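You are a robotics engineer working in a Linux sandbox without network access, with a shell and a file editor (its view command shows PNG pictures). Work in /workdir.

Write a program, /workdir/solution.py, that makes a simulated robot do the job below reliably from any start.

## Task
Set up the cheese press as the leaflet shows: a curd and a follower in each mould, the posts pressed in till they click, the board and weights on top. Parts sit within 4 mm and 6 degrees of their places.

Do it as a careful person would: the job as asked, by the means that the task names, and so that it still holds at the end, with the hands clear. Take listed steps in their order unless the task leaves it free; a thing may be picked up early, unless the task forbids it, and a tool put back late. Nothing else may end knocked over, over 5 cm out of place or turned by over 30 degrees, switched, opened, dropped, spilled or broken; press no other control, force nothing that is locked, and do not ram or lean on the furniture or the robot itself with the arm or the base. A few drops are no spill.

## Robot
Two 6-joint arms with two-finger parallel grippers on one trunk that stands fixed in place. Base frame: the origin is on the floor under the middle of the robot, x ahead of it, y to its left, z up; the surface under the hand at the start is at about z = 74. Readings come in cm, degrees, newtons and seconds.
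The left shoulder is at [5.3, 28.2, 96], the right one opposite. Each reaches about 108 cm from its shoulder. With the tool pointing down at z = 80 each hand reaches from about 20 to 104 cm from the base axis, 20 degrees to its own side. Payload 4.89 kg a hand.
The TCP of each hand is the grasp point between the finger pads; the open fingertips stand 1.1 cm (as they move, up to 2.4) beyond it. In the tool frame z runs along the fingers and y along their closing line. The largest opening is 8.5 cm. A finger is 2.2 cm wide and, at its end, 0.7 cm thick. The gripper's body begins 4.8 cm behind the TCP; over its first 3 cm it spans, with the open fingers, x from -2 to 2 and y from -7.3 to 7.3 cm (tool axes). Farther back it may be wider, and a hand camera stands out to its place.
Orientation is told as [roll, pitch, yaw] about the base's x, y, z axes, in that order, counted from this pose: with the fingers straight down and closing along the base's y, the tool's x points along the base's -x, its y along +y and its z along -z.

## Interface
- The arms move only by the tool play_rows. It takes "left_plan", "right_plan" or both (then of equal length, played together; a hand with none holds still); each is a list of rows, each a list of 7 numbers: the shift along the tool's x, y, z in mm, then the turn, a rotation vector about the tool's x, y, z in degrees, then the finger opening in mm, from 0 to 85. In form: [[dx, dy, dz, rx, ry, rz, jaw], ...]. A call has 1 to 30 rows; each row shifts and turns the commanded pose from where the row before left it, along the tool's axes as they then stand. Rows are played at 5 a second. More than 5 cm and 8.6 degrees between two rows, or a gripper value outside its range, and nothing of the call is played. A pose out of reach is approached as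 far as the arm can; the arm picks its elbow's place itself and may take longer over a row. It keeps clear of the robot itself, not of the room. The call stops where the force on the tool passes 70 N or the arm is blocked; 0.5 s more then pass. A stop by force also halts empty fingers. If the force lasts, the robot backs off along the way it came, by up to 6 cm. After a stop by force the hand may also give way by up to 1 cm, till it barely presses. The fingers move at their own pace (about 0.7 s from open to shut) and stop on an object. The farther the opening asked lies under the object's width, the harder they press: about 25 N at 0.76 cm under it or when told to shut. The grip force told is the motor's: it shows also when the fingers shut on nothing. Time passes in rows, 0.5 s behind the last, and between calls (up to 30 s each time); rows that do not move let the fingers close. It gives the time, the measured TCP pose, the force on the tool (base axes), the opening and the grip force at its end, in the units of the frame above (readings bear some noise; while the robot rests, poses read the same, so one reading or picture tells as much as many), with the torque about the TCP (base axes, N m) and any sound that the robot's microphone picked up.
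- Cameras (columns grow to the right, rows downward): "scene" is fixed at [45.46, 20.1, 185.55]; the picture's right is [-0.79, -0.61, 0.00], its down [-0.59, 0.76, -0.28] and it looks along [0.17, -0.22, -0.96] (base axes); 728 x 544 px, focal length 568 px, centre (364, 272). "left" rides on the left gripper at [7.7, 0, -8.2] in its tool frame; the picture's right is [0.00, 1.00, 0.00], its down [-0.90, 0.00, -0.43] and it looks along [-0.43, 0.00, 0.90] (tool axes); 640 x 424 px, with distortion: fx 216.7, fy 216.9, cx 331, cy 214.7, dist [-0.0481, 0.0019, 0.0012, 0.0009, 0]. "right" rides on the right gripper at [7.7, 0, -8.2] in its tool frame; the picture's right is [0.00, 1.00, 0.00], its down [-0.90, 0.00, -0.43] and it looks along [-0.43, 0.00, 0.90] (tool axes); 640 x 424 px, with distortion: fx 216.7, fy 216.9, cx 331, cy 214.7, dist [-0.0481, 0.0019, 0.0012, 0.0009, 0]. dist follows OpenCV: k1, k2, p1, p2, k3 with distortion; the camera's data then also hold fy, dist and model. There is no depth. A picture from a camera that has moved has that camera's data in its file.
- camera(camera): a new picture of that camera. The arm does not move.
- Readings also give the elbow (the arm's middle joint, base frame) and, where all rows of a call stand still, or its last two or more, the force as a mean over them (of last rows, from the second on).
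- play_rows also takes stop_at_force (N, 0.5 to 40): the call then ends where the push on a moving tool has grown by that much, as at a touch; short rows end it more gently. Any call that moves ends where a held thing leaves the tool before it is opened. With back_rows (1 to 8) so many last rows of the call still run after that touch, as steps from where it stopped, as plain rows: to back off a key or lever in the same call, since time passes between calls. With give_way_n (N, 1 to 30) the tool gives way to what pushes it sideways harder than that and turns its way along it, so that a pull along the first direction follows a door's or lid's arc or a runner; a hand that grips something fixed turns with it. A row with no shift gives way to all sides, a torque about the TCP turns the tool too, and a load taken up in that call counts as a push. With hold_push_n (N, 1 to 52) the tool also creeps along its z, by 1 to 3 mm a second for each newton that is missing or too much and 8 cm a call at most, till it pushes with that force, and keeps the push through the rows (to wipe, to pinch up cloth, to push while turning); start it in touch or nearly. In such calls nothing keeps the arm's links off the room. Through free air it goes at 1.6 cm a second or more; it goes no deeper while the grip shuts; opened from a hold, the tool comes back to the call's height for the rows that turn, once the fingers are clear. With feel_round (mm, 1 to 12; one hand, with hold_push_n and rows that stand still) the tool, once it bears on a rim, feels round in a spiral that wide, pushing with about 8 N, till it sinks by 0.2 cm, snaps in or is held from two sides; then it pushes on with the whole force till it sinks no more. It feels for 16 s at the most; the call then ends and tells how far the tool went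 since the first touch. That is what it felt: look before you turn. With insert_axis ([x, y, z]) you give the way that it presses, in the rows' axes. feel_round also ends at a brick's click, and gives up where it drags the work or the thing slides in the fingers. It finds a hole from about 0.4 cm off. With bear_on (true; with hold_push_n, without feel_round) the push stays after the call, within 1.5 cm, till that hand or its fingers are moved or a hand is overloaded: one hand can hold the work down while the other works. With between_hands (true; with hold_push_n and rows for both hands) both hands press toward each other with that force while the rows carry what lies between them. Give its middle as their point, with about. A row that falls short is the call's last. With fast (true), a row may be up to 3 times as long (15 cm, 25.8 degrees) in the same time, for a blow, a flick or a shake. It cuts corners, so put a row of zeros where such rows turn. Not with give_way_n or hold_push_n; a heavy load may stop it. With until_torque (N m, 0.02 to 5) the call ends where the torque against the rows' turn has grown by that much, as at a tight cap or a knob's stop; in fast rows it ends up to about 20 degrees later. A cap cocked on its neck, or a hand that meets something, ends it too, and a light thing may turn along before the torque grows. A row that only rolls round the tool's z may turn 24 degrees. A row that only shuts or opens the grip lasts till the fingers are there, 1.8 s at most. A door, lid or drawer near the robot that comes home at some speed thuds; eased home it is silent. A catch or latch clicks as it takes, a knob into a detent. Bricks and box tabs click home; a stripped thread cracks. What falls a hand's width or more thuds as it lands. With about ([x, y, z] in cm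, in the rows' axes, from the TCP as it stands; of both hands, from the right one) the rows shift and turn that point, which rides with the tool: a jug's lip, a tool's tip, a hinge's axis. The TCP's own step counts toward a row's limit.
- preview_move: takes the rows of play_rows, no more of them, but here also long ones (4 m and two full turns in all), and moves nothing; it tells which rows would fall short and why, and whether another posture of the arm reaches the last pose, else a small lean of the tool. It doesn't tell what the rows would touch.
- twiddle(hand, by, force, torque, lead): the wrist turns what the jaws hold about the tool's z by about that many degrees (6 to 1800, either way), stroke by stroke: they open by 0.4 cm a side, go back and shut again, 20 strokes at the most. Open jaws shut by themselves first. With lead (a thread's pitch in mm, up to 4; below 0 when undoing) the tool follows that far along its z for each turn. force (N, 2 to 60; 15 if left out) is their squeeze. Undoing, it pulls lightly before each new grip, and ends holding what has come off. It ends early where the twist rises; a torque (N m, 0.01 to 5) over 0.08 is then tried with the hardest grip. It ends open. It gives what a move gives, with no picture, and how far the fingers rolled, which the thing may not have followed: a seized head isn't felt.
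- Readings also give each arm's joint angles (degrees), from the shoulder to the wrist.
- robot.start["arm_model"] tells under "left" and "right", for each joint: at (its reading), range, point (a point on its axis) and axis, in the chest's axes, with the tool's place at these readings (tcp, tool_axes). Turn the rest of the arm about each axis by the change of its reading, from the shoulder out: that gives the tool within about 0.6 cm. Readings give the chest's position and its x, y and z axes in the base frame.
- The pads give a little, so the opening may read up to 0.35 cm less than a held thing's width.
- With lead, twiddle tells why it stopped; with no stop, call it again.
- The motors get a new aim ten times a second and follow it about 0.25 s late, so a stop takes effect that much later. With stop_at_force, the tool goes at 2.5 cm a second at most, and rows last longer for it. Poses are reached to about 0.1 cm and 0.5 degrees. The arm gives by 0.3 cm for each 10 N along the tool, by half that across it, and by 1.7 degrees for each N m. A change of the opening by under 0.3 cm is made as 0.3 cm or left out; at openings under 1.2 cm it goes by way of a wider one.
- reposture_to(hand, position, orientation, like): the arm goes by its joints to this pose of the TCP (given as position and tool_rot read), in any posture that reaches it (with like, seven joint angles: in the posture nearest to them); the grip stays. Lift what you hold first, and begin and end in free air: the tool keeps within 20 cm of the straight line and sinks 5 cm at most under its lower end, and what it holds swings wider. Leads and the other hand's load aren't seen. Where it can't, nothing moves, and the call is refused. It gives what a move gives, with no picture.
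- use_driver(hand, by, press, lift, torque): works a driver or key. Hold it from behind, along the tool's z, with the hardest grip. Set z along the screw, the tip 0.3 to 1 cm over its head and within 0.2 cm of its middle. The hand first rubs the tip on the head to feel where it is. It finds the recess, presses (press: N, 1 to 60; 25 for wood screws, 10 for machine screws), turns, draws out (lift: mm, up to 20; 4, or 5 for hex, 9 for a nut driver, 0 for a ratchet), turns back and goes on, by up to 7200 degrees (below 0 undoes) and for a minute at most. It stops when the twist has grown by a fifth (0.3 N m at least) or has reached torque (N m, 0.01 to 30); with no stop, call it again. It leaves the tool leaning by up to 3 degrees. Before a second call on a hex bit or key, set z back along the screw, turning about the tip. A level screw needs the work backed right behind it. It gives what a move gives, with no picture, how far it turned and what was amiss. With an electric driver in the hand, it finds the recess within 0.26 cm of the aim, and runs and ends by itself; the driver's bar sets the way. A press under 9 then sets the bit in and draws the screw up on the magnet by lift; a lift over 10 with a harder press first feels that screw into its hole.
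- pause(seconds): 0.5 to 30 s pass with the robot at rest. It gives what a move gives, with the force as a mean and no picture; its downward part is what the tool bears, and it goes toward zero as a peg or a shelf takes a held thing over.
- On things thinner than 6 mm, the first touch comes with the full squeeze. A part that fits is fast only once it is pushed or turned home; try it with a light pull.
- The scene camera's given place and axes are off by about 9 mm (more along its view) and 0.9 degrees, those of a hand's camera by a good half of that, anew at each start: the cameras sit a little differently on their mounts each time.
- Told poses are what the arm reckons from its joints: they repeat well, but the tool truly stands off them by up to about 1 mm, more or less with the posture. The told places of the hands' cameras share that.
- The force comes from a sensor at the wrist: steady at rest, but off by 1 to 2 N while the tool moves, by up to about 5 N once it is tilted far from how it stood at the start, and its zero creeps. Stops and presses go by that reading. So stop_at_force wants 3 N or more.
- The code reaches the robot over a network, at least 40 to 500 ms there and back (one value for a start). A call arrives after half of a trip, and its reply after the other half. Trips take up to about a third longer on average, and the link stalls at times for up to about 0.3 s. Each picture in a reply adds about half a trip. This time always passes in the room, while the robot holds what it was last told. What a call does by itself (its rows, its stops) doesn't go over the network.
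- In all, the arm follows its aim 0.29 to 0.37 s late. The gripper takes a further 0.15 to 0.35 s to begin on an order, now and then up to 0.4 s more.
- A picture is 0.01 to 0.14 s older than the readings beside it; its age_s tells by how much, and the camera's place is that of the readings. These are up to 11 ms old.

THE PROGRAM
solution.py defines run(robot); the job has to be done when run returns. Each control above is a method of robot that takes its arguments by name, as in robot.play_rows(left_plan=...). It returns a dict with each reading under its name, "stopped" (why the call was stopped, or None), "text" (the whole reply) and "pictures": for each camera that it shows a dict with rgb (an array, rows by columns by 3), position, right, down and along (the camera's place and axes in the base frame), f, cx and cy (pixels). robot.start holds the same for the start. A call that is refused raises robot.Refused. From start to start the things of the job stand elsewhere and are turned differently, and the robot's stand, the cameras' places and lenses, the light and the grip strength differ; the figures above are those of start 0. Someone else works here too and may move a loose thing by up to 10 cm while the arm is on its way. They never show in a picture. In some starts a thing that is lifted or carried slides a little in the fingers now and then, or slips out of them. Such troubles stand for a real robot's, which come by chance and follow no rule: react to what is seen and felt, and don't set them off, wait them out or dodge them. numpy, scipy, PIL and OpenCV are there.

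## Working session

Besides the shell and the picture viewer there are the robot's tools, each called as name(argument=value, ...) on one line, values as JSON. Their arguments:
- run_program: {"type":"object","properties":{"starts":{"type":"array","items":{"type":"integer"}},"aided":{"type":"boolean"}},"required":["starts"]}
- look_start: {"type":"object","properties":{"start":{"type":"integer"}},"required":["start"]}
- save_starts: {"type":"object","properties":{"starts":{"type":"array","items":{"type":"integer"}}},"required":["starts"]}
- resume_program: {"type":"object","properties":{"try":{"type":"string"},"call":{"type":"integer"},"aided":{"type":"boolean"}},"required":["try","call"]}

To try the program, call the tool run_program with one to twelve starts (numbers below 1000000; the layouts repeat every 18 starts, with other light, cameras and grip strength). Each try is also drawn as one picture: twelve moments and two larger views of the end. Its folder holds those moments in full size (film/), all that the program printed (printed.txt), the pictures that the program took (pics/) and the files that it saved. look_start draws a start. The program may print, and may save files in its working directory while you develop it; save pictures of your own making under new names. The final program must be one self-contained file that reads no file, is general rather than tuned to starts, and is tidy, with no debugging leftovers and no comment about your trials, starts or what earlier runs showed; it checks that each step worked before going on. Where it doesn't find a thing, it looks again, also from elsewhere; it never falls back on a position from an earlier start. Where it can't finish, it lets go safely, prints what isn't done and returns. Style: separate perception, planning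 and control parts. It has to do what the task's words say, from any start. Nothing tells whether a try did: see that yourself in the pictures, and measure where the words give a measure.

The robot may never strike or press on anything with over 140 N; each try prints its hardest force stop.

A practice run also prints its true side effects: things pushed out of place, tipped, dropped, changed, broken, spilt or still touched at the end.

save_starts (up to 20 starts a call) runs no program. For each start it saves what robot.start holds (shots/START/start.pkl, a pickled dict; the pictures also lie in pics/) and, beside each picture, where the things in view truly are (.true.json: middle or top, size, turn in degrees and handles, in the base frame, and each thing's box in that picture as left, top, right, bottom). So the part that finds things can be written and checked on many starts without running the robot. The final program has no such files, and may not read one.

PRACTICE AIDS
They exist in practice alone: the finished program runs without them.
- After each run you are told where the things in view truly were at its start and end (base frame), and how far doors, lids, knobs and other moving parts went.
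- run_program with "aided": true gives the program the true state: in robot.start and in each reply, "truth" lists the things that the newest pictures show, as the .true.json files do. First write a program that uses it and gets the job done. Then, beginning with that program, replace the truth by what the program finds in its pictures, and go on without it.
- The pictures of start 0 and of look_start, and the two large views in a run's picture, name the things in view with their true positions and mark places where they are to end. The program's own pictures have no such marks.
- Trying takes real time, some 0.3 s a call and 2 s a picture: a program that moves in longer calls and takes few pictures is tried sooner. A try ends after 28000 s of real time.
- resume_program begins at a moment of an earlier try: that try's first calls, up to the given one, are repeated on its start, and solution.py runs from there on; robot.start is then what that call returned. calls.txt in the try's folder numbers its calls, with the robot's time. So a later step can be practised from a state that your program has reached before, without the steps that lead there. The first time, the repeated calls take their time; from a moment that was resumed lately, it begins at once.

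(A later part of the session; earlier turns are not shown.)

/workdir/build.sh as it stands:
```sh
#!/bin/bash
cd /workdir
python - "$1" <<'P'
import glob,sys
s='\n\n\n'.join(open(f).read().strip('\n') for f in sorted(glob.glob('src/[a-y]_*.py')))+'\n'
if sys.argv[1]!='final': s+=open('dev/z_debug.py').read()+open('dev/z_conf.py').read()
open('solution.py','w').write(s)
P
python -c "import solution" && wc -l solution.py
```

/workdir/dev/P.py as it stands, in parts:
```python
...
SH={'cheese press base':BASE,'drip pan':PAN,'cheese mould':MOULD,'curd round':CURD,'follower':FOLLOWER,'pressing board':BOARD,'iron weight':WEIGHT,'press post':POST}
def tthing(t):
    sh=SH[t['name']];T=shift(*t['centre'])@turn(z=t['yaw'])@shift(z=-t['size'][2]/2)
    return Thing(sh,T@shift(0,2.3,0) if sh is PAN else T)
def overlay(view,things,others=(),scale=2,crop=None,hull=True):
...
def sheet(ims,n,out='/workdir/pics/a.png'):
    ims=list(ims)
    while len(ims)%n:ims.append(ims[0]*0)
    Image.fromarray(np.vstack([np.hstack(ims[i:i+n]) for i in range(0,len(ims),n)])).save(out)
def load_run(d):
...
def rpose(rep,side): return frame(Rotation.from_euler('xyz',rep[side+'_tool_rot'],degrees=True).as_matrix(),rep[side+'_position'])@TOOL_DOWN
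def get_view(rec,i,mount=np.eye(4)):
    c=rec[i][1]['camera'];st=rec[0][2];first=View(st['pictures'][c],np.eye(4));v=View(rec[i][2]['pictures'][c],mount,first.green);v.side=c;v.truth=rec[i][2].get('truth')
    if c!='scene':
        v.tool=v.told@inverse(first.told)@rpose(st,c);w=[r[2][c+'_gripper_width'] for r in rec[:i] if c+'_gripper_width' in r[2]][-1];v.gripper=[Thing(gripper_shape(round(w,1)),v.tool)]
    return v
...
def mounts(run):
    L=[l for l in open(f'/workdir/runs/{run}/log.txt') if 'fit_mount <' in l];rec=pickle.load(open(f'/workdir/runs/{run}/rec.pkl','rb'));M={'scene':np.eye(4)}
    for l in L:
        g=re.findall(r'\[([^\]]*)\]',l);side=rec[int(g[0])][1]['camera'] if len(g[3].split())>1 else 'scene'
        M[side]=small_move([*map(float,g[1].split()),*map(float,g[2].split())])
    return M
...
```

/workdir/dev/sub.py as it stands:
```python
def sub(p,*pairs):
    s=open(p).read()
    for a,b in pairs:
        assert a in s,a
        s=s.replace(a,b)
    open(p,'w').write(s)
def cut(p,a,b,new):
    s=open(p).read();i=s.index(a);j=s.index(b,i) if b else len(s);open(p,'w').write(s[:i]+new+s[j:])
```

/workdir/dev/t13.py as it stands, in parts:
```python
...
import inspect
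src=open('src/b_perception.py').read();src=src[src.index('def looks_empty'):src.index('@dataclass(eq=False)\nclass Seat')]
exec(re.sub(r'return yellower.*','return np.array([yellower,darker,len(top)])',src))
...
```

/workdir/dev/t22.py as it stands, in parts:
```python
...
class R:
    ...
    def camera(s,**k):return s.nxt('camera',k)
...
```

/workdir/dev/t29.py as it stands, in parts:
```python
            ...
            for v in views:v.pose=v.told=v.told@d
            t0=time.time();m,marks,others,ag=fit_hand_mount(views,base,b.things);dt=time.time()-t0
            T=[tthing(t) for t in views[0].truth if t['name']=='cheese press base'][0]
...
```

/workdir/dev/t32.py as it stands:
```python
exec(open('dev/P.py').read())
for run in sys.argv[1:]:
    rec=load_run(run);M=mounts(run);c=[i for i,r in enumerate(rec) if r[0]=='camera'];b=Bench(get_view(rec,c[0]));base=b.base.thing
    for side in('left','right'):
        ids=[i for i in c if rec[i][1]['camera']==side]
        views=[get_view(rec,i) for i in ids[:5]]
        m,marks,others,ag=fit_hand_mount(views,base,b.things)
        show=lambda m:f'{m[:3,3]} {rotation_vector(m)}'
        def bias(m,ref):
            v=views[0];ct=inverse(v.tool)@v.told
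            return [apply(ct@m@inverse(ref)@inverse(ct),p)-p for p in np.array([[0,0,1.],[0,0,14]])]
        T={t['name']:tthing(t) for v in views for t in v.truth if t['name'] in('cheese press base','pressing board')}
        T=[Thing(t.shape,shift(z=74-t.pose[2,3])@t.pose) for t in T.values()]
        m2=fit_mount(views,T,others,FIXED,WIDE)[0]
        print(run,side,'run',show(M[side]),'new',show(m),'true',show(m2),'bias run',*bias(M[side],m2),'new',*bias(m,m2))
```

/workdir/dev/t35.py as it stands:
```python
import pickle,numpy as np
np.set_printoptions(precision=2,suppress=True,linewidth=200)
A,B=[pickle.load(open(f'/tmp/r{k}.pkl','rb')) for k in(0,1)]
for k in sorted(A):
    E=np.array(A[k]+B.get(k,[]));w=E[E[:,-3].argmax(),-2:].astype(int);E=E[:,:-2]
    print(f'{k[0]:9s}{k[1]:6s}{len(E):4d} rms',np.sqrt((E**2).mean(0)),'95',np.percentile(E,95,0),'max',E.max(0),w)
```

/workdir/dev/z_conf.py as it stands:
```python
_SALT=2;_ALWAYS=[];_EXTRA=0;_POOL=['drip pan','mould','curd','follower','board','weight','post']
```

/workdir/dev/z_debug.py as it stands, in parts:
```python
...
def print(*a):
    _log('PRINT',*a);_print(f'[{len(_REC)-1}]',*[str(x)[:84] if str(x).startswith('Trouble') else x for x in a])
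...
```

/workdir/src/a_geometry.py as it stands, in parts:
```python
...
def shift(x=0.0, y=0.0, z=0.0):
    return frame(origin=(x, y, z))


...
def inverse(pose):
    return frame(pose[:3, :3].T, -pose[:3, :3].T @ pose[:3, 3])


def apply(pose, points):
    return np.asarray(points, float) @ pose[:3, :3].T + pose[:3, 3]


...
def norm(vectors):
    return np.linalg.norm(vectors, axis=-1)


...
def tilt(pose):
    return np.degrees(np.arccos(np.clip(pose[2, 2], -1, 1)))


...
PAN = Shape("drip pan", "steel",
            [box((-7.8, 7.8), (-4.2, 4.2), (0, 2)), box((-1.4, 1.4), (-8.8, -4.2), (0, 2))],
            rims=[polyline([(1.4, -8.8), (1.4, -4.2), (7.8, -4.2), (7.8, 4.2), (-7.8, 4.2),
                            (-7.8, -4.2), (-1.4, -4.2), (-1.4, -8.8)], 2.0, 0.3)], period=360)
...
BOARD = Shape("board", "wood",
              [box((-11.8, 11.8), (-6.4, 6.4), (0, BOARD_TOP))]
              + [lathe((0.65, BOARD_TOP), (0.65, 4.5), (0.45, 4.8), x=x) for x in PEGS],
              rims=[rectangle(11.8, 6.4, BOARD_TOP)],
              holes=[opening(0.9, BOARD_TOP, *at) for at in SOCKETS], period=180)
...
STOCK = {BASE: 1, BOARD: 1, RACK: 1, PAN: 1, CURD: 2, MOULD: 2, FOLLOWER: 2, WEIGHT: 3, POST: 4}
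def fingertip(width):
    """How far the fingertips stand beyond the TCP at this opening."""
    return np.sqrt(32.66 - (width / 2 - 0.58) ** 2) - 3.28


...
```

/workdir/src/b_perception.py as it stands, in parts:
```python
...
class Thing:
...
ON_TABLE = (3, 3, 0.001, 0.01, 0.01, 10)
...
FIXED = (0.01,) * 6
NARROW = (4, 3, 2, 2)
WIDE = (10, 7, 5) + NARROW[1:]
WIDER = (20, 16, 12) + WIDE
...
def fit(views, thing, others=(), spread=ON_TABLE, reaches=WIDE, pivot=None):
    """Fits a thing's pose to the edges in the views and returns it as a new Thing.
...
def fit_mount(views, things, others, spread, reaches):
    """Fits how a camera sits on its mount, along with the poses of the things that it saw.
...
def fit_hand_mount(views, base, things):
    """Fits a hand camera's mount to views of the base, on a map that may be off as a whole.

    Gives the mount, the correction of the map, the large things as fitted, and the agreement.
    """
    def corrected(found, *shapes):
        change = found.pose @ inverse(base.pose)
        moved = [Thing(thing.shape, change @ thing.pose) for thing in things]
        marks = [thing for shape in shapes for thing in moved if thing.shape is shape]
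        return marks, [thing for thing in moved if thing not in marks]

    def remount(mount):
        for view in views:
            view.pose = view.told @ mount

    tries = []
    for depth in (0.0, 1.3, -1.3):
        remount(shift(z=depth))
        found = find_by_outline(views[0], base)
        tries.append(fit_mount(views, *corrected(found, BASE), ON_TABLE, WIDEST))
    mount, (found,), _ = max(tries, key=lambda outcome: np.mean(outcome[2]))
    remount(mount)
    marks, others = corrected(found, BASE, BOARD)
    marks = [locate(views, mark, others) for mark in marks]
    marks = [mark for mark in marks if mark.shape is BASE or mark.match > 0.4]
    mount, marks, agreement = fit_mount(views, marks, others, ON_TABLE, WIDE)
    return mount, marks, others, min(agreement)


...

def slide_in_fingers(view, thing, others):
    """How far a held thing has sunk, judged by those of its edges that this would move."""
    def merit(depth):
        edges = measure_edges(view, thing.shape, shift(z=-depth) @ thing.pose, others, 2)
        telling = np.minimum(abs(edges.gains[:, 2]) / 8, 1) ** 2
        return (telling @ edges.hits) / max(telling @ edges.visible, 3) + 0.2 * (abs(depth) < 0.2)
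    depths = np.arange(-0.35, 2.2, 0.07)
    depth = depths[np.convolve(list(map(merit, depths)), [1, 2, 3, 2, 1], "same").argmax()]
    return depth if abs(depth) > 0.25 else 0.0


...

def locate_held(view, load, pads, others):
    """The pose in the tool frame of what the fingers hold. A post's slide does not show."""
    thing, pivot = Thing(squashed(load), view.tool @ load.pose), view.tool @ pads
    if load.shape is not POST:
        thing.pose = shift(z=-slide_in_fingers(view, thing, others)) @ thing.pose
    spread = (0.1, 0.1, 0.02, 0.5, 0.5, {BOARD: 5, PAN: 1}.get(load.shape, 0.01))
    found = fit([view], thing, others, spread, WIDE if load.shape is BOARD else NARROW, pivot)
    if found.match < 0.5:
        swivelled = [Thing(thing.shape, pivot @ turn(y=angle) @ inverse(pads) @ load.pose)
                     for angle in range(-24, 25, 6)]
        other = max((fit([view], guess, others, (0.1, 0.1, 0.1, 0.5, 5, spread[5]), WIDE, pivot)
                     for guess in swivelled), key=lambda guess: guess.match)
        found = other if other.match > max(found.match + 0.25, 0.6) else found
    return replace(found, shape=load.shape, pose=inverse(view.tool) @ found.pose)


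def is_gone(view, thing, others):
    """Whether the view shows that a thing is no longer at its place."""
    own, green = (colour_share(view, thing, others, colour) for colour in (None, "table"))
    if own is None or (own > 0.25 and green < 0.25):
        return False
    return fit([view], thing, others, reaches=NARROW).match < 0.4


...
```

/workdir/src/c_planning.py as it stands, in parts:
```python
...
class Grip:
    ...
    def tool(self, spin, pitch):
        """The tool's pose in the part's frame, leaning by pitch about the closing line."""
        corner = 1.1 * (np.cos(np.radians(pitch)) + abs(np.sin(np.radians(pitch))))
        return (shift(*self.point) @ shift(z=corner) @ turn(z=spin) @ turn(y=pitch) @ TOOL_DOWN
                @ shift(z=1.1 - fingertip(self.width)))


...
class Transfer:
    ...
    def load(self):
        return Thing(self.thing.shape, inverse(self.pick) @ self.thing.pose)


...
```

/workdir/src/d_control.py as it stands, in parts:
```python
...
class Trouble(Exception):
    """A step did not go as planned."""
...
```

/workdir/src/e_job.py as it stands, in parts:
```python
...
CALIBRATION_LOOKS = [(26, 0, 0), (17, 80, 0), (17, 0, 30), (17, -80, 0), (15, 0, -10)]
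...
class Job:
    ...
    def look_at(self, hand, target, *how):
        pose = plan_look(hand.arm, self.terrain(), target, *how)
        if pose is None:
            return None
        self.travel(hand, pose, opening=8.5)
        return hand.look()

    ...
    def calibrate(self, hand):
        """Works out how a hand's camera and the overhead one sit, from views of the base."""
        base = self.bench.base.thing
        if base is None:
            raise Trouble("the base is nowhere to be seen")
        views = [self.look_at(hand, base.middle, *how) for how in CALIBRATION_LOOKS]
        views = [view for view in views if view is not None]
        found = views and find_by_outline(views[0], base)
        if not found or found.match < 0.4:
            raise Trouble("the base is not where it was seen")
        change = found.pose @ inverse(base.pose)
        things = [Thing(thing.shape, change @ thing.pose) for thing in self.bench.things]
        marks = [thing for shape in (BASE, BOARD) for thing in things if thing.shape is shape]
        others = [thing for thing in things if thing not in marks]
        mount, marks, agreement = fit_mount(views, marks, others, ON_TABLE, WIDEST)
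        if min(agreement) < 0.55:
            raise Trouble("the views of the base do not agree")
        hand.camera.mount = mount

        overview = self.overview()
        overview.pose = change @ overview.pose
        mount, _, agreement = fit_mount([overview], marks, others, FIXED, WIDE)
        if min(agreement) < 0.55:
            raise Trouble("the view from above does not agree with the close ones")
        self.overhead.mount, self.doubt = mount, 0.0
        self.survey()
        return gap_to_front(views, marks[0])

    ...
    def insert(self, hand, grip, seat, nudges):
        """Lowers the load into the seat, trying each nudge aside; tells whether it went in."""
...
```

```bash
cd /workdir && python - <<'P'
import sys;sys.path.insert(0,'dev')
from sub import *
cut('src/e_job.py','''        views = [self.look_at(hand, base.middle, *how) for how in CALIBRATION_LOOKS]''','''        self.overhead.mount, self.doubt''','''        views = [self.look_at(hand, base.middle, *how) for how in CALIBRATION_LOOKS]
        views = [view for view in views if view is not None]
        if not views:
            raise Trouble("the base cannot be looked at from close by")
        mount, marks, others, agreement = fit_hand_mount(views, base, self.bench.things)
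        if min(agreement) < 0.7:
            raise Trouble("the views of the base do not agree")
        hand.camera.mount = mount

        overview = self.overview()
        overview.pose = marks[0].pose @ inverse(base.pose) @ overview.pose
        mount, _, agreement = fit_mount([overview], marks, others, FIXED, WIDE)
        if min(agreement) < 0.7:
            raise Trouble("the view from above does not agree with the close ones")
''')
sub('src/b_perception.py',('''    Gives the mount, the correction of the map, the large things as fitted, and the agreement.
''','''    Gives the mount, the base and the board as fitted, the other things, and the views' agreement.
'''),('''    return mount, marks, others, min(agreement)
''','''    return mount, marks, others, agreement
'''))
sub('dev/t29.py',(';dt=time.time()-t0',';dt=time.time()-t0;ag=min(ag)'))
P
./lq 022_start105 29 82 | cut -c1-190; echo; ./lq 022_start107 330 346| cut -c1-190; ./lq 022_start111 392 416| cut -c1-190
```

```text
[29] choose right cost 4.8 lean 0 0 yaw -93 93 grip 2.8
[30] r pick/travel/open_to 2 [32.2,-63.13,106.01] [0.0,0.0,0.2] F [0.2,0.6,-0.9] w 5.04 0.0 
[31] r pick/travel 19 [85.0,-22.5,83.91] [0.2,-0.2,-92.7] F [-0.5,0.0,-0.8] w 5.04 0.1 
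[32] observe drip pan m0.96 at [84.8 -26.61 75.] t0.0 ERR [0. -0.01 -0.] tilt 0 dyaw 0.3
[32] pick right cost 4.5 lean 0 0 yaw -93 93 grip 2.8
[33] r pick/travel 3 [85.18,-22.44,83.98] [0.0,0.3,-92.7] F [-0.6,0.2,-0.5] w 5.04 0.1 
[34] r pick/feel_down/feel_along 15 [85.21,-22.43,78.14] [0.1,0.3,-92.7] F [0.0,0.5,-0.2] w 5.01 0.0 STOP
[35] observe drip pan m0.37 at [84.05 -26.96 75.] t0.0 ERR [-8.95 -3.66 -0.] tilt 0 dyaw 0.4
[35] PRINT Trouble: a drip pan has left its place.
[36] r rise/move_to 6 [85.17,-22.4,83.13] [0.0,0.3,-92.7] F [0.2,-0.1,-1.2] w 5.04 0.1 
[56] find_stray < add_stray drip pan m0.94 at [92.94 -23.44 75.] t0.0 ERR [-0.06 -0.14 0.] tilt 0 dyaw -0.3
[56] choose right cost 5.8 lean 0 0 yaw -91 93 grip 2.8
[58] r pick/travel/open_to 2 [32.01,-63.04,105.89] [0.2,-0.1,0.2] F [0.0,0.7,-0.5] w 5.04 0.1 
[59] r pick/travel 21 [93.18,-19.41,83.83] [0.1,-0.1,-91.3] F [-0.4,-0.5,-0.6] w 5.04 0.1 
[60] observe drip pan m0.99 at [92.96 -23.39 75.] t0.0 ERR [-0.04 -0.09 0.] tilt 0 dyaw -0.3
[60] pick right cost 5.5 lean 0 0 yaw -91 93 grip 2.8
[61] r pick/travel 3 [93.1,-19.24,83.97] [0.1,-0.1,-91.3] F [-0.2,-0.5,-0.6] w 5.04 0.1 
[62] r pick/feel_down/feel_along 15 [93.11,-19.24,76.61] [0.1,-0.1,-91.3] F [-0.2,0.2,-0.2] w 5.04 0.1 
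[63] observe drip pan m0.98 at [92.95 -23.41 75.] t0.0 ERR [-0.05 -0.11 0.] tilt 0 dyaw -0.1
[64] r adjust/move_to 2 [93.12,-19.12,76.59] [0.1,-0.1,-91.3] F [-0.1,0.5,-0.2] w 5.04 0.0 
[65] r pick/grasp/open_to 2 [93.13,-19.11,76.59] [0.1,-0.1,-91.4] F [-1.0,0.8,1.3] w 2.8 28.6 
[66] r rise/move_to 7 [93.17,-19.09,78.53] [0.1,0.1,-91.3] F [-0.1,0.4,-2.7] w 2.8 28.8 
[67] r put/travel 30 [84.05,-2.7,84.28] [0.4,-0.4,90.8] F [0.2,0.0,-2.5] w 2.8 28.6 
[68] r put/travel 2 [83.89,-2.57,84.12] [0.3,-0.3,92.9] F [0.0,0.0,-2.0] w 2.8 28.6 
[69] held drip pan m0.41 at [83.72 1.79 82.55] t0.4 ERR [0.12 -0.11 0.05] tilt 0 shift [-0. -0.02 -0.] rot [-0.01 -0.01 -0.13]
[70] r adjust/move_to 2 [83.84,-2.49,84.16] [0.3,-0.3,92.9] F [0.0,0.0,-1.9] w 2.8 29.0 
[71] r line_up/feel_down/feel_along 8 [83.89,-2.48,80.5] [0.3,-0.3,92.9] F [0.2,0.5,-2.0] w 2.8 28.4 
[72] held drip pan m0.73 at [83.71 1.86 77.05] t0.5 ERR [0.11 -0.14 -1.85] tilt 0 shift [0.02 -0. 1.89] rot [-0.1 0. 0.13]
[73] r adjust/move_to 4 [83.75,-2.51,82.29] [-0.2,-0.8,92.9] F [0.0,0.2,-2.7] w 2.8 28.8 
[74] held drip pan m0.52 at [83.6 1.87 78.9] t0.8 ERR [0.2 -0.13 -1.9] tilt 1 shift [0.01 0.02 0.] rot [-0.01 0.01 -0.09]
[75] r adjust/move_to 2 [83.75,-2.5,82.29] [-0.2,-0.8,92.9] F [0.1,0.2,-2.7] w 2.8 29.0 
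[76] r sink_to/feel_down/feel_along 5 [83.75,-2.59,81.0] [-0.2,-0.8,92.9] F [-0.1,0.2,-1.4] w 2.8 29.0 
[77] r put/insert/rub 20 [83.78,-2.6,79.81] [0.3,-1.1,92.8] F [1.9,-0.8,2.9] w 2.8 29.0 
[78] r put/put/open_to 2 [83.73,-2.63,79.79] [0.6,-0.9,92.7] F [0.0,0.3,-0.5] w 3.75 0.0 
[79] r check/travel 4 [83.71,-2.52,83.77] [-0.1,-0.6,92.7] F [0.1,0.4,-0.9] w 3.75 0.1 
[80] inspect drip pan m0.98 at [83.5 1.84 78.23] t2.1 ERR [0.1 0.04 -0.07] tilt 2 dyaw -0.4
[80] fit < inspect drip pan m0.98 at [83.49 1.82 78.24] t2.1 ERR [0.09 0.02 -0.06] tilt 2 dyaw -0.3
[80] PRINT Trouble: the drip pan does not sit right.
[81] r rise/move_to 6 [83.67,-2.51,88.81] [-0.1,-0.6,92.7] F [-0.2,0.1,-0.9] w 3.75 0.0 

[330] l rise/move_to 7 [63.46,16.92,80.11] [-0.3,0.0,-30.0] F [1.1,0.2,-2.9] w 1.29 36.2 
[331] l put/travel 20 [71.03,-10.39,98.12] [0.0,0.0,-25.7] F [0.7,-0.4,-2.9] w 1.29 35.6 
[332] held board m0.96 at [71.08 -10.4 96.4] t0.2 ERR [0.08 -0.1 0.] tilt 0 shift [0.03 -0.04 0.01] rot [0.14 0.21 -0.08]
[333] l adjust/move_to 2 [71.25,-10.3,98.16] [0.0,0.0,-24.8] F [0.7,-0.4,-2.4] w 1.29 35.8 
[334] l line_up/feel_down/feel_along 4 [71.26,-10.31,96.23] [0.0,0.0,-24.8] F [0.3,-0.8,-1.9] w 1.29 35.8 
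[335] held board m0.14 at [71.29 -10.3 94.51] t0.5 ERR [-0.01 0. 0.51] tilt 0 shift [0.02 0.02 0.] rot [-0.26 0.09 -0.87]
[336] l rise/move_to 7 [71.22,-10.31,98.16] [0.0,0.0,-24.8] F [0.9,-0.6,-3.0] w 1.29 35.7 
[337] l put/travel 17 [63.55,16.92,85.6] [-0.6,-0.4,-30.0] F [0.5,-0.1,-2.8] w 1.29 35.4 
[338] held board m0.81 at [63.6 16.86 83.2] t0.3 ERR [0. -0.04 -0.2] tilt 1 shift [-0.05 0.01 0.69] rot [-0.43 -0.01 -1.11]
[339] l adjust/move_to 2 [63.45,17.0,85.62] [-0.8,0.1,-32.0] F [0.8,-0.6,-2.8] w 1.29 35.2 
[340] l line_up/feel_down/feel_along 13 [63.51,17.0,79.45] [-0.8,0.1,-32.0] F [1.3,-0.5,-3.0] w 1.29 35.9 
[341] held board m0.79 at [63.58 16.93 77.06] t0.4 ERR [-0.02 -0.07 -0.24] tilt 1 shift [-0.01 -0. -0.01] rot [0.03 0.1 -0.08]
[342] l adjust/move_to 2 [63.41,17.02,79.36] [-0.8,0.1,-32.0] F [0.8,-0.4,-2.9] w 1.29 35.9 
[343] l sink_to/feel_down/feel_along 3 [63.43,16.98,78.62] [-0.4,0.1,-32.0] F [0.8,-0.6,-1.1] w 1.29 35.9 
[344] l put/put/open_to 2 [63.42,17.01,78.53] [-0.9,-0.1,-32.0] F [0.5,-0.4,0.5] w 2.64 0.1 
[344] PRINT Trouble: the board has shifted in the fingers.
[345] l rise/move_to 6 [63.41,16.97,83.59] [-0.9,-0.1,-32.0] F [0.9,-1.1,0.4] w 2.64 0.0 
[392] l pick/feel_down/feel_along 12 [63.65,22.02,78.19] [0.2,-0.1,-15.1] F [1.3,-0.2,-0.5] w 3.18 0.1 
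[393] observe board m0.99 at [63.5 21.97 76.4] t0.0 ERR [-0. -0.03 0.] tilt 0 dyaw -0.1
[394] l adjust/move_to 2 [63.5,21.99,78.06] [0.2,-0.1,-15.1] F [0.7,0.6,-0.1] w 3.18 0.0 
[395] l pick/grasp/open_to 2 [63.52,21.99,78.07] [-0.2,0.1,-15.1] F [1.3,0.3,-0.6] w 1.29 33.9 
[396] l rise/move_to 7 [63.46,22.02,80.07] [-0.3,0.1,-15.1] F [1.2,0.4,-4.3] w 1.29 33.6 
[397] l put/travel 20 [69.14,-4.69,98.07] [-0.3,0.1,-15.1] F [0.1,0.8,-3.8] w 1.29 34.0 
[398] held board m0.23 at [69.03 -4.82 96.38] t0.4 ERR [0.03 -0.12 0.58] tilt 1 shift [0.05 -0.12 0.] rot [0.41 -0.05 1.05]
[399] l rise/move_to 7 [69.19,-4.69,100.09] [0.0,0.0,-14.8] F [0.2,1.1,-4.7] w 1.29 34.1 
[400] l put/travel 16 [63.55,22.04,85.63] [-0.2,-0.1,-15.3] F [0.3,1.0,-3.7] w 1.29 34.6 
[401] held board m0.60 at [63.4 21.87 83.91] t1.7 ERR [-0.1 -0.13 0.51] tilt 1 shift [0.03 -0.12 0.01] rot [1.35 -0.17 1.13]
[402] l adjust/move_to 4 [63.65,22.1,85.65] [1.2,0.2,-12.7] F [0.8,-0.2,-3.6] w 1.29 34.5 
[403] l line_up/feel_down/feel_along 15 [63.69,22.21,78.7] [0.8,0.3,-12.7] F [1.0,1.9,-1.3] w 1.29 33.8 
[404] held board m0.61 at [63.52 22.08 76.98] t1.4 ERR [-0.08 -0.12 0.58] tilt 0 shift [0.01 0.01 0.01] rot [0.55 -0.42 0.56]
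[405] l adjust/move_to 2 [63.64,21.96,78.76] [1.8,0.7,-12.3] F [1.5,1.8,1.7] w 1.29 33.6 
[406] held board m0.62 at [63.46 21.91 77.01] t1.1 ERR [-0.04 -0.09 0.51] tilt 0 shift [-0.01 -0.02 0.01] rot [0.8 -0.4 0.31]
[407] l adjust/move_to 2 [63.68,21.93,78.8] [2.5,0.9,-12.3] F [0.2,0.6,2.8] w 1.33 34.0 
[408] held board m0.65 at [63.48 21.93 77.05] t1.0 ERR [-0.02 -0.07 0.55] tilt 1 shift [-0. 0. 0.] rot [0.53 -0.27 0.21]
[409] l adjust/move_to 2 [63.66,21.93,78.83] [3.0,1.2,-11.8] F [0.4,-1.7,2.6] w 1.33 33.9 
[410] held board m0.73 at [63.48 21.96 77.11] t1.0 ERR [-0.02 -0.04 0.51] tilt 1 shift [-0.01 0.02 0.01] rot [0.59 -0.22 0.47]
[411] l adjust/move_to 2 [63.7,21.94,78.82] [4.2,1.6,-11.3] F [-0.6,-0.7,2.5] w 1.37 34.0 
[412] l sink_to/feel_down/feel_along 4 [63.71,21.95,78.75] [3.8,1.7,-11.3] F [0.3,0.2,1.6] w 1.37 34.2 STOP
[413] l sink_to/feel_down/feel_along 4 [63.73,21.96,78.7] [3.8,1.9,-11.2] F [1.2,-0.6,1.3] w 1.37 34.0 STOP
[414] l put/put/open_to 2 [63.71,21.94,78.71] [3.7,1.9,-11.2] F [0.1,0.4,-0.4] w 2.63 0.1 
[414] PRINT Trouble: the board has shifted in the fingers.
[415] l rise/move_to 6 [63.68,21.83,83.56] [5.8,1.6,-11.1] F [0.5,0.7,-0.3] w 2.63 0.0 
```

```bash
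cd /workdir && (OMP_NUM_THREADS=1 timeout 560 python dev/t29.py 0 > /tmp/a0.txt 2>&1 & OMP_NUM_THREADS=1 timeout 560 python dev/t29.py 1 > /tmp/a1.txt 2>&1; wait); cat /tmp/a0.txt /tmp/a1.txt; python dev/t32.py 022_start105 | cut -c1-300
```

```text
021_start5 1 0 [2.   0.39 0.53 0.07 1.94] [-0.22 -0.12  1.04]
021_start5 1 1 [2.   0.39 0.53 0.07 2.06] [-0.62 -0.13  0.7 ]
021_start5 1 2 [2.   0.39 0.53 0.07 2.05] [-0.37 -0.67  2.64]
87 [[2.   0.39 0.53 0.01 1.54]
 [2.   0.89 0.89 0.02 1.57]
 [2.   0.98 0.93 0.08 1.67]
 [2.   1.   1.   0.16 2.06]]
010_start9 8 0 [2.   0.74 0.94 0.04 2.17] [-0.12  0.26  0.46]
010_start9 8 1 [2.   0.74 0.94 0.04 2.16] [-0.08  0.24  0.6 ]
010_start9 8 2 [2.   0.73 0.94 0.04 2.17] [-0.48  0.47  0.25]
84 [[2.   0.73 0.89 0.01 1.55]
 [2.   0.93 0.9  0.02 1.59]
 [2.   0.99 0.95 0.07 1.68]
 [2.   1.   1.   0.12 2.17]]
022_start105 left run [ 0.35 -0.11  0.13] [ 0.45 -0.27  0.13] new [ 0.35 -0.1   0.12] [ 0.44 -0.25  0.12] true [ 0.2  -0.19  0.12] [ 0.25 -0.2   0.2 ] bias run [-0.04  0.14  0.  ] [0.   0.12 0.  ] new [-0.04  0.14 -0.02] [-0.    0.12 -0.02]
022_start105 right run [-0.29 -0.17  0.27] [ 0.42 -0.47 -0.74] new [-0.3  -0.17  0.25] [ 0.39 -0.44 -0.71] true [-0.21 -0.14  0.22] [ 0.5  -0.44 -0.78] bias run [-0.01 -0.09  0.05] [-0.02 -0.09  0.05] new [-0.   -0.1   0.02] [-0.03 -0.09  0.02]
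```

```bash
cd /workdir && cat > dev/t33.py <<'P'
exec(open('dev/P.py').read())
ims=[]
for run,i,name in (('022_start105',69,'drip pan'),('022_start105',72,'drip pan'),('022_start107',335,'pressing board'),('022_start111',398,'pressing board')):
    rec=load_run(run);M=mounts(run)
    v=get_view(rec,i,M[rec[i][1]['camera']]);T=[tthing(t) for t in v.truth if t['name']==name][0]
    f=fit([v],T,[],(.3,.3,.3,2,2,2),WIDE);print(f.match,f.shown,f.middle-T.middle,tilt(f.pose))
    ims.append(cv2.resize(overlay(v,[f],[],3,None,False),None,fx=.42,fy=.42,interpolation=cv2.INTER_AREA))
sheet(ims,2)
P
python dev/t33.py; grep -h "locate_held < aim drip" runs/02[12]*/log.txt | sed 's/.* m\(0\...\|1\...\) .*/\1/' | sort | tr '\n' ' '
```

```text
0.6624823865354088 8.0 [-0.    0.   -0.09] 0.6827918917947906
0.6648167039153686 8.0 [ 0.    0.   -0.09] 0.6757228249300831
0.9501839404980982 247.12116388659263 [ 0.04 -0.02  0.03] 0.14660877028501137
0.9450412996797793 247.20259712206422 [ 0.03 -0.01  0.02] 0.7684071922968883
0.41 0.45 0.46 0.52 0.52 0.53 0.62 0.73 0.73 0.78 0.81 0.83 0.83 0.84 0.85 0.86 0.86 0.87 0.87 0.87 0.89 0.89 0.89 0.89 0.90 0.90 0.91 0.91 0.91 0.92 0.92 0.94 0.94 0.94 0.94 0.94 0.94 0.94 0.94 0.94 0.95 0.95 0.95 0.95 0.96 0.96 0.96 0.96 0.96 0.96 0.97 0.97 0.97 0.98 0.98 0.98 0.98 0.98 0.98 0.98 0.98 0.99 0.99 0.99 0.99 0.99 0.99 0.99 0.99 
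```

View /workdir/pics/a.png

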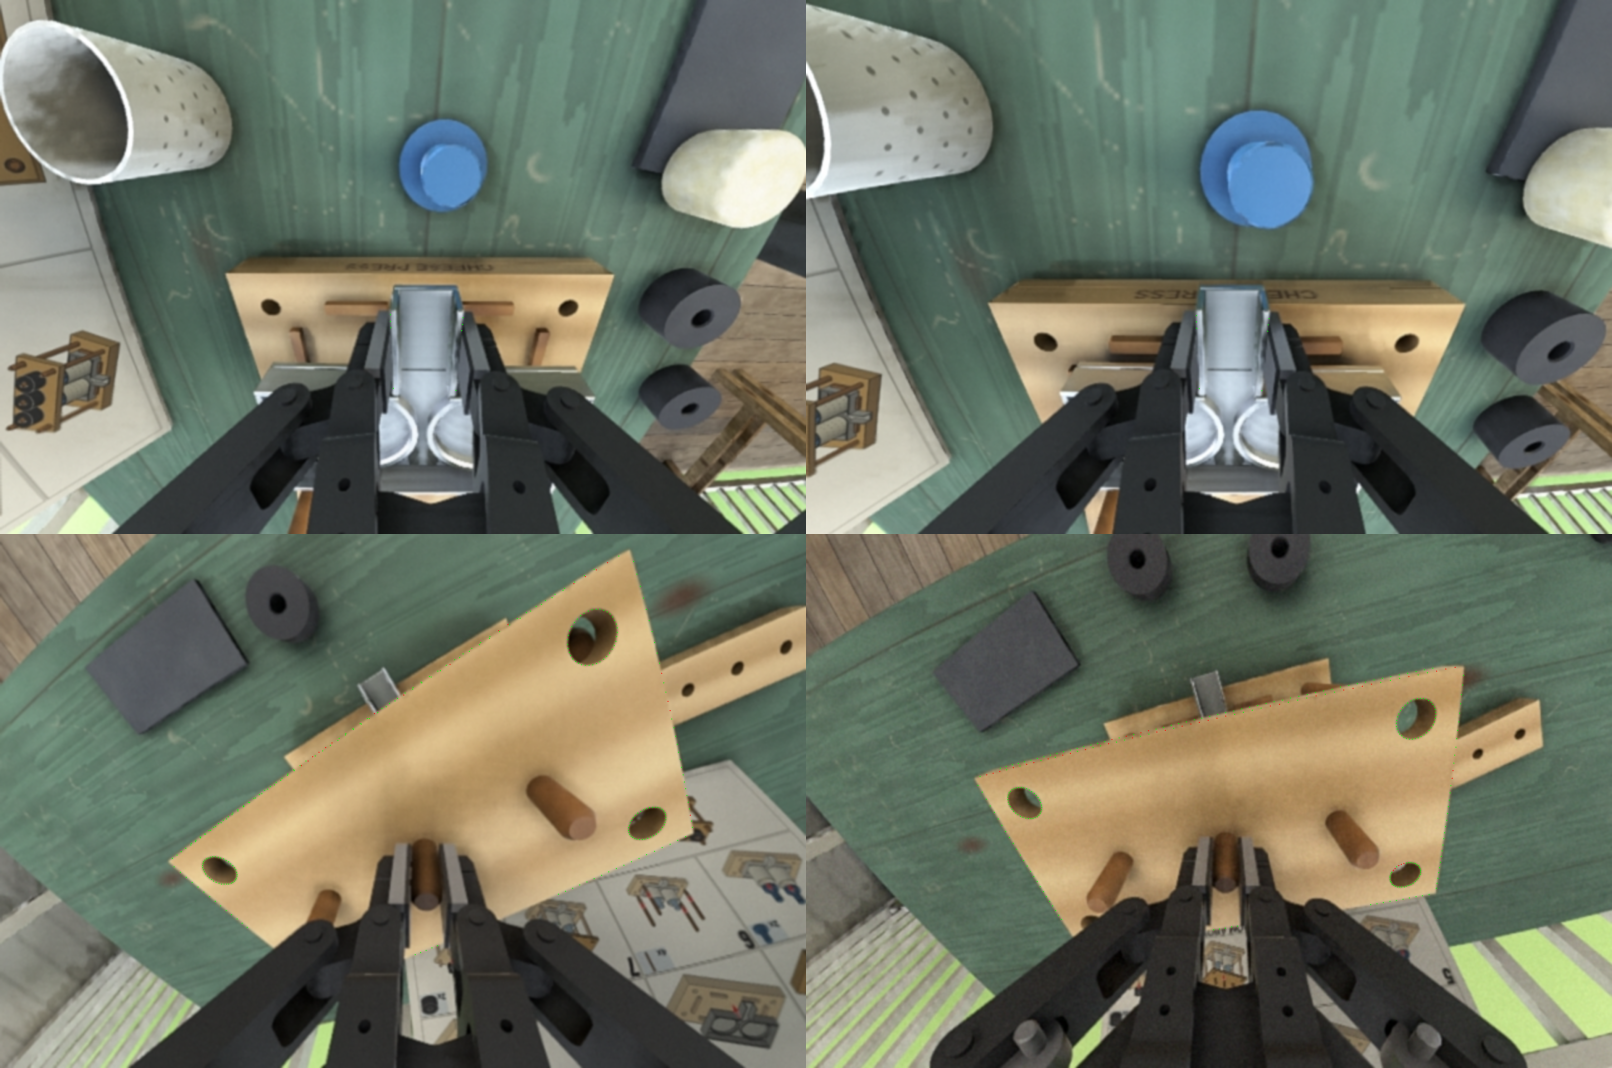

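```bash
cd /workdir && python - <<'P'
import glob,re,numpy as np
for f in sorted(glob.glob('runs/0*/log.txt')):
    run=f.split('/')[1]
    if run<'010':continue
    for l in open(f):
        m=re.match(r'\[(\d+)\] locate_held < aim (.*?) m(\S+) .*ERR \[(.*?)\] tilt (\d+).* shift \[(.*?)\]',l)
        if m:
            e=np.array(m[4].split(),float);s=np.array(m[6].split(),float)
            if abs(s[2])>.2 or abs(e[2])>.3:print(run[:3],run[9:],m[1],m[2],m[3],'errz',e[2],'xy',round(np.hypot(*e[:2]),2),'tilt',m[5],'slide',s[2])
P
```

```text
011 1 409 post 0.12 errz 1.11 xy 1.64 tilt 14 slide 0.0
011 1 412 post 0.06 errz 2.25 xy 1.3 tilt 10 slide 0.0
012 1 40 drip pan 0.87 errz -0.18 xy 0.16 tilt 3 slide 1.15
012 1 120 curd 0.73 errz -0.09 xy 0.09 tilt 0 slide 0.28
012 2 146 curd 0.58 errz 0.04 xy 0.16 tilt 0 slide 0.84
012 2 225 follower 0.96 errz -0.04 xy 0.13 tilt 0 slide 0.63
013 12 270 post 0.70 errz 1.28 xy 0.06 tilt 0 slide 0.0
013 12 273 post 0.64 errz 1.34 xy 0.09 tilt 0 slide 0.0
013 5 139 follower 0.91 errz -0.13 xy 0.13 tilt 0 slide 1.89
013 7 105 drip pan 0.95 errz -0.01 xy 0.09 tilt 1 slide 0.63
013 8 305 curd 0.48 errz -0.61 xy 0.38 tilt 176 slide 0.0
013 8 308 curd 0.51 errz -0.58 xy 0.37 tilt 176 slide 0.0
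013 8 454 post 0.77 errz 0.55 xy 0.47 tilt 27 slide 3.24
013 8 457 post 0.74 errz 0.78 xy 0.1 tilt 1 slide 0.01
013 8 459 post 0.76 errz 0.77 xy 0.19 tilt 1 slide -0.0
017 16 172 curd 0.38 errz -0.53 xy 0.09 tilt 0 slide -0.0
017 16 175 curd 0.40 errz -0.57 xy 0.03 tilt 0 slide 0.0
017 16 178 curd 0.41 errz -0.52 xy 0.05 tilt 0 slide -0.0
017 16 223 curd 0.65 errz -0.18 xy 0.12 tilt 0 slide -0.29
017 16 227 curd 0.33 errz -0.48 xy 0.07 tilt 0 slide -0.0
017 16 230 curd 0.36 errz -0.52 xy 0.02 tilt 0 slide -0.0
017 16 273 curd 0.30 errz -0.44 xy 0.01 tilt 0 slide -0.0
017 16 276 curd 0.38 errz -0.43 xy 0.08 tilt 0 slide -0.0
017 16 279 curd 0.65 errz -0.11 xy 0.07 tilt 0 slide -0.28
017 16 323 curd 0.92 errz -0.01 xy 0.05 tilt 0 slide -0.26
017 16 329 curd 0.28 errz -0.49 xy 0.02 tilt 0 slide -0.0
017 16 332 curd 0.31 errz -0.48 xy 0.11 tilt 1 slide -0.0
017 16 374 curd 0.84 errz -0.04 xy 0.07 tilt 0 slide -0.21
017 16 380 curd 0.84 errz -0.03 xy 0.09 tilt 0 slide -0.29
021 15 43 drip pan 0.46 errz -0.79 xy 0.19 tilt 4 slide 1.66
021 15 46 drip pan 0.45 errz -0.83 xy 0.17 tilt 4 slide 0.01
021 6 365 post 0.93 errz 0.14 xy 0.08 tilt 90 slide -1.04
022 104 149 curd 0.93 errz -0.08 xy 0.11 tilt 1 slide 1.23
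022 105 72 drip pan 0.73 errz -1.85 xy 0.18 tilt 0 slide 1.89
022 105 74 drip pan 0.52 errz -1.9 xy 0.24 tilt 1 slide 0.0
022 105 417 board 0.95 errz -0.05 xy 0.2 tilt 1 slide 0.78
022 107 40 drip pan 0.78 errz -0.17 xy 0.08 tilt 3 slide 1.11
022 107 335 board 0.14 errz 0.51 xy 0.01 tilt 0 slide 0.0
022 107 338 board 0.81 errz -0.2 xy 0.04 tilt 1 slide 0.69
022 108 72 drip pan 0.98 errz -0.02 xy 0.1 tilt 1 slide 0.23
022 111 398 board 0.23 errz 0.58 xy 0.12 tilt 1 slide 0.0
022 111 401 board 0.60 errz 0.51 xy 0.16 tilt 1 slide 0.01
022 111 404 board 0.61 errz 0.58 xy 0.14 tilt 0 slide 0.01
022 111 406 board 0.62 errz 0.51 xy 0.1 tilt 0 slide 0.01
022 111 408 board 0.65 errz 0.55 xy 0.07 tilt 1 slide 0.0
022 111 410 board 0.73 errz 0.51 xy 0.04 tilt 1 slide 0.01
```

```bash
cd /workdir && python - <<'P'
import sys;sys.path.insert(0,'dev')
from sub import *
s=open('src/b_perception.py').read()
old=s[s.index('def slide_in_fingers'):s.index('def is_gone')]
open('/tmp/old_held.py','w').write(old.replace('slide_in_fingers','slide0').replace('locate_held','held0'))
sub('src/b_perception.py',("    depths = np.arange(-0.35, 2.2, 0.07)\n","    depths = np.arange(-0.35, min(2.2, 0.7 * thing.shape.height), 0.07)\n"),
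('''    spread = (0.1, 0.1, 0.02, 0.5, 0.5, {BOARD: 5, PAN: 1}.get(load.shape, 0.01))
    found = fit([view], thing, others, spread, WIDE if load.shape is BOARD else NARROW, pivot)
''','''    spread, reaches = PLAY_IN_FINGERS.get(load.shape, ((0.1, 0.1, 0.02, 0.5, 0.5, 0.01), NARROW))
    found = fit([view], thing, others, spread, reaches, pivot)
'''),
('''def locate_held(''','''PLAY_IN_FINGERS = {BOARD: ((0.15, 0.1, 0.4, 1, 1, 5), WIDER),
                   PAN: ((0.1, 0.1, 0.1, 1, 1, 1), (6, 5) + NARROW)}


def locate_held('''))
open('dev/t36.py','w').write('''exec(open('dev/P.py').read());exec(open('/tmp/old_held.py').read())
from collections import defaultdict
NM={s.name:s for s in STOCK};R=defaultdict(list)
runs=[f.split('/')[1] for f in sorted(glob.glob('runs/0[12]*/log.txt')) if len(open(f).read())>40000 and f>'runs/012' and '022_start108' not in f][int(sys.argv[1])::2]
for run in runs:
    rec=load_run(run);M=mounts(run);cur=None;loads=None
    for l in open(f'runs/{run}/log.txt'):
        m=re.match(r'\\[(\\d+)\\]\\s+([lr]) (\\S+) \\d+ t',l)
        if m:
            if 'grasp' in m[3]:
                side={'l':'left','r':'right'}[m[2]];tool=rpose(rec[int(m[1])][2],side);loads=cur and [Thing(cur.shape,inverse(tool)@cur.pose)]*2;cur=None
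            continue
        m=re.match(r'\\[(\\d+)\\] (locate < observe|locate_held < aim) (board|drip pan) m(\\S+) at \\[(.*?)\\]',l)
        if not m:continue
        i,sh=int(m[1]),NM[m[3]];at=np.array(m[5].split(),float);v=get_view(rec,i,M[rec[i][1]['camera']])
        tt=[t for t in v.truth if SH.get(t['name']) is sh]
        if not tt:continue
        t=tt[0];T=tthing(t)
        others=[tthing(u) for u in v.truth if u is not t and u['name'] in SH and u['tilt']<3]
        if 'observe' in m[2]:
            cur=fit([v],T,others,ON_TABLE,NARROW) if t['tilt']<2 else None
        elif loads and norm(at-t['centre'])<3:
            w=[r[2][v.side+'_gripper_width'] for r in rec[:i] if v.side+'_gripper_width' in r[2]][-1]
            loads=[f(v,L,shift(z=fingertip(w)-.9),others) for f,L in zip((held0,locate_held),loads)]
            E=[apply(v.tool@L.pose,sh.middle+([0,-2.3,0] if sh is PAN else 0))-t['centre'] for L in loads]
            R[sh.name,'xy'].append([norm(e[:2]) for e in E]+[int(run[:3])*1000+int(run[9:]),i]);R[sh.name,'z'].append([abs(e[2]) for e in E]+[int(run[:3])*1000+int(run[9:]),i])
            R[sh.name,'tilt'].append([max(0,abs(tilt(v.tool@L.pose)-t['tilt'])-.5) for L in loads]+[int(run[:3])*1000+int(run[9:]),i])
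            if max(map(norm,E))>.27 or min(L.match for L in loads)<.6:print(run,i,sh.name,t['tilt'],*[f'| m{L.match:.2f} {e} t{tilt(v.tool@L.pose):.1f}' for L,e in zip(loads,E)])
pickle.dump(dict(R),open(f'/tmp/r{sys.argv[1]}.pkl','wb'))
''')
P
time (OMP_NUM_THREADS=1 timeout 560 python dev/t36.py 0 > /tmp/a0.txt 2>&1 & OMP_NUM_THREADS=1 timeout 560 python dev/t36.py 1 > /tmp/a1.txt 2>&1; wait); cat /tmp/a0.txt /tmp/a1.txt; python dev/t35.py
```

```text
021_start15 43 drip pan 4 | m0.47 [-0.19  0.04 -0.79] t0.5 | m0.49 [-0.2   0.07  0.91] t0.6
021_start15 46 drip pan 4 | m0.45 [-0.17 -0.01 -0.83] t0.2 | m0.67 [-0.02  0.03 -0.15] t0.4
022_start104 61 drip pan 0 | m0.52 [-0.04 -0.03 -0.06] t0.1 | m0.52 [-0.04 -0.03 -0.06] t0.1
022_start104 64 drip pan 0 | m0.53 [ 0.01 -0.02 -0.03] t0.1 | m0.54 [ 0.01 -0.01 -0.03] t0.1
017_start17 40 drip pan 1 | m0.52 [0.04 0.16 0.11] t0.8 | m0.99 [-0.11  0.13 -0.07] t1.4
017_start17 43 drip pan 0 | m0.50 [0.06 0.21 0.02] t0.4 | m0.97 [-0.07  0.17 -0.16] t1.0
022_start105 69 drip pan 0 | m0.40 [ 0.12 -0.13  0.05] t0.4 | m0.43 [ 0.09 -0.13  0.05] t0.4
022_start105 72 drip pan 0 | m0.73 [ 0.11 -0.15 -1.85] t0.5 | m0.39 [ 0.13 -0.15  0.03] t0.5
022_start105 74 drip pan 1 | m0.50 [ 0.21 -0.14 -1.9 ] t0.8 | m0.44 [ 0.21 -0.16 -0.02] t0.9
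022_start107 335 board 0 | m0.13 [-0.01  0.02  0.51] t0.5 | m0.95 [ 0.04 -0.02  0.03] t0.1
022_start111 41 drip pan 1 | m0.59 [-0.11 -0.02  0.01] t0.3 | m0.90 [-0.03  0.13 -0.17] t1.2
022_start111 398 board 1 | m0.23 [ 0.03 -0.11  0.58] t0.4 | m0.95 [ 0.03 -0.01  0.02] t0.7
022_start111 401 board 1 | m0.60 [-0.11 -0.13  0.51] t1.7 | m0.98 [-0.05  0.03 -0.03] t0.9
022_start111 404 board 0 | m0.60 [-0.08 -0.12  0.59] t1.3 | m1.00 [-0.01  0.03  0.05] t0.2
022_start111 406 board 0 | m0.62 [-0.05 -0.09  0.52] t1.0 | m0.99 [0.02 0.04 0.01] t0.5
022_start111 408 board 1 | m0.64 [-0.03 -0.08  0.56] t1.0 | m1.00 [0.04 0.03 0.05] t0.7
022_start111 410 board 1 | m0.72 [-0.02 -0.04  0.51] t1.0 | m0.98 [0.03 0.03 0.02] t1.0
board    tilt    59 rms [0.14 0.  ] 95 [0.16 0.  ] max [0.82 0.03] [22111   406]
board    xy      59 rms [0.09 0.08] 95 [0.15 0.13] max [0.2 0.2] [22105   417]
board    z       59 rms [0.19 0.03] 95 [0.52 0.06] max [0.59 0.06] [12004   355]
drip pan tilt    75 rms [0.69 0.65] 95 [1.87 1.65] max [3.32 3.12] [21015    46]
drip pan xy      75 rms [0.11 0.11] 95 [0.19 0.19] max [0.25 0.26] [22105    74]
drip pan z       75 rms [0.34 0.13] 95 [0.36 0.16] max [1.9  0.91] [21015    43]
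real	0m35.875s
user	1m2.878s
sys	0m1.272s
```

```bash
cd /workdir && python - <<'P'
import sys;sys.path.insert(0,'dev')
from sub import *
sub('src/b_perception.py',('''    if found.match < 0.5:
        swivelled''','''    if found.match < 0.6:
        spread = np.multiply(spread, (1, 1, 5, 2, 10, 1))
        swivelled'''),
('''        other = max((fit([view], guess, others, (0.1, 0.1, 0.1, 0.5, 5, spread[5]), WIDE, pivot)
                     for guess in swivelled), key=lambda guess: guess.match)
''','''        other = max((fit([view], guess, others, spread, WIDE, pivot) for guess in swivelled),
                    key=lambda guess: guess.match)
'''))
P
(OMP_NUM_THREADS=1 timeout 560 python dev/t36.py 0 > /tmp/a0.txt 2>&1 & OMP_NUM_THREADS=1 timeout 560 python dev/t36.py 1 > /tmp/a1.txt 2>&1; wait); cat /tmp/a0.txt /tmp/a1.txt | grep drip; python dev/t35.py; ./build.sh
```

```text
021_start15 43 drip pan 4 | m0.47 [-0.19  0.04 -0.79] t0.5 | m0.49 [-0.2   0.07  0.91] t0.6
021_start15 46 drip pan 4 | m0.45 [-0.17 -0.01 -0.83] t0.2 | m0.67 [-0.02  0.03 -0.15] t0.4
022_start104 61 drip pan 0 | m0.52 [-0.04 -0.03 -0.06] t0.1 | m0.52 [-0.04 -0.03 -0.06] t0.1
022_start104 64 drip pan 0 | m0.53 [ 0.01 -0.02 -0.03] t0.1 | m0.54 [ 0.01 -0.01 -0.03] t0.1
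017_start17 40 drip pan 1 | m0.52 [0.04 0.16 0.11] t0.8 | m0.99 [-0.11  0.13 -0.07] t1.4
017_start17 43 drip pan 0 | m0.50 [0.06 0.21 0.02] t0.4 | m0.97 [-0.07  0.17 -0.16] t1.0
022_start105 69 drip pan 0 | m0.40 [ 0.12 -0.13  0.05] t0.4 | m0.43 [ 0.09 -0.13  0.05] t0.4
022_start105 72 drip pan 0 | m0.73 [ 0.11 -0.15 -1.85] t0.5 | m0.39 [ 0.13 -0.15  0.03] t0.5
022_start105 74 drip pan 1 | m0.50 [ 0.21 -0.14 -1.9 ] t0.8 | m0.44 [ 0.21 -0.16 -0.02] t0.9
022_start111 41 drip pan 1 | m0.59 [-0.11 -0.02  0.01] t0.3 | m0.90 [-0.03  0.13 -0.17] t1.2
board    tilt    59 rms [0.14 0.  ] 95 [0.16 0.  ] max [0.82 0.03] [22111   406]
board    xy      59 rms [0.09 0.08] 95 [0.15 0.13] max [0.2 0.2] [22105   417]
board    z       59 rms [0.19 0.03] 95 [0.52 0.06] max [0.59 0.06] [12004   355]
drip pan tilt    75 rms [0.69 0.65] 95 [1.87 1.65] max [3.32 3.12] [21015    46]
drip pan xy      75 rms [0.11 0.11] 95 [0.19 0.19] max [0.25 0.26] [22105    74]
drip pan z       75 rms [0.34 0.13] 95 [0.36 0.16] max [1.9  0.91] [21015    43]
2227 solution.py
```

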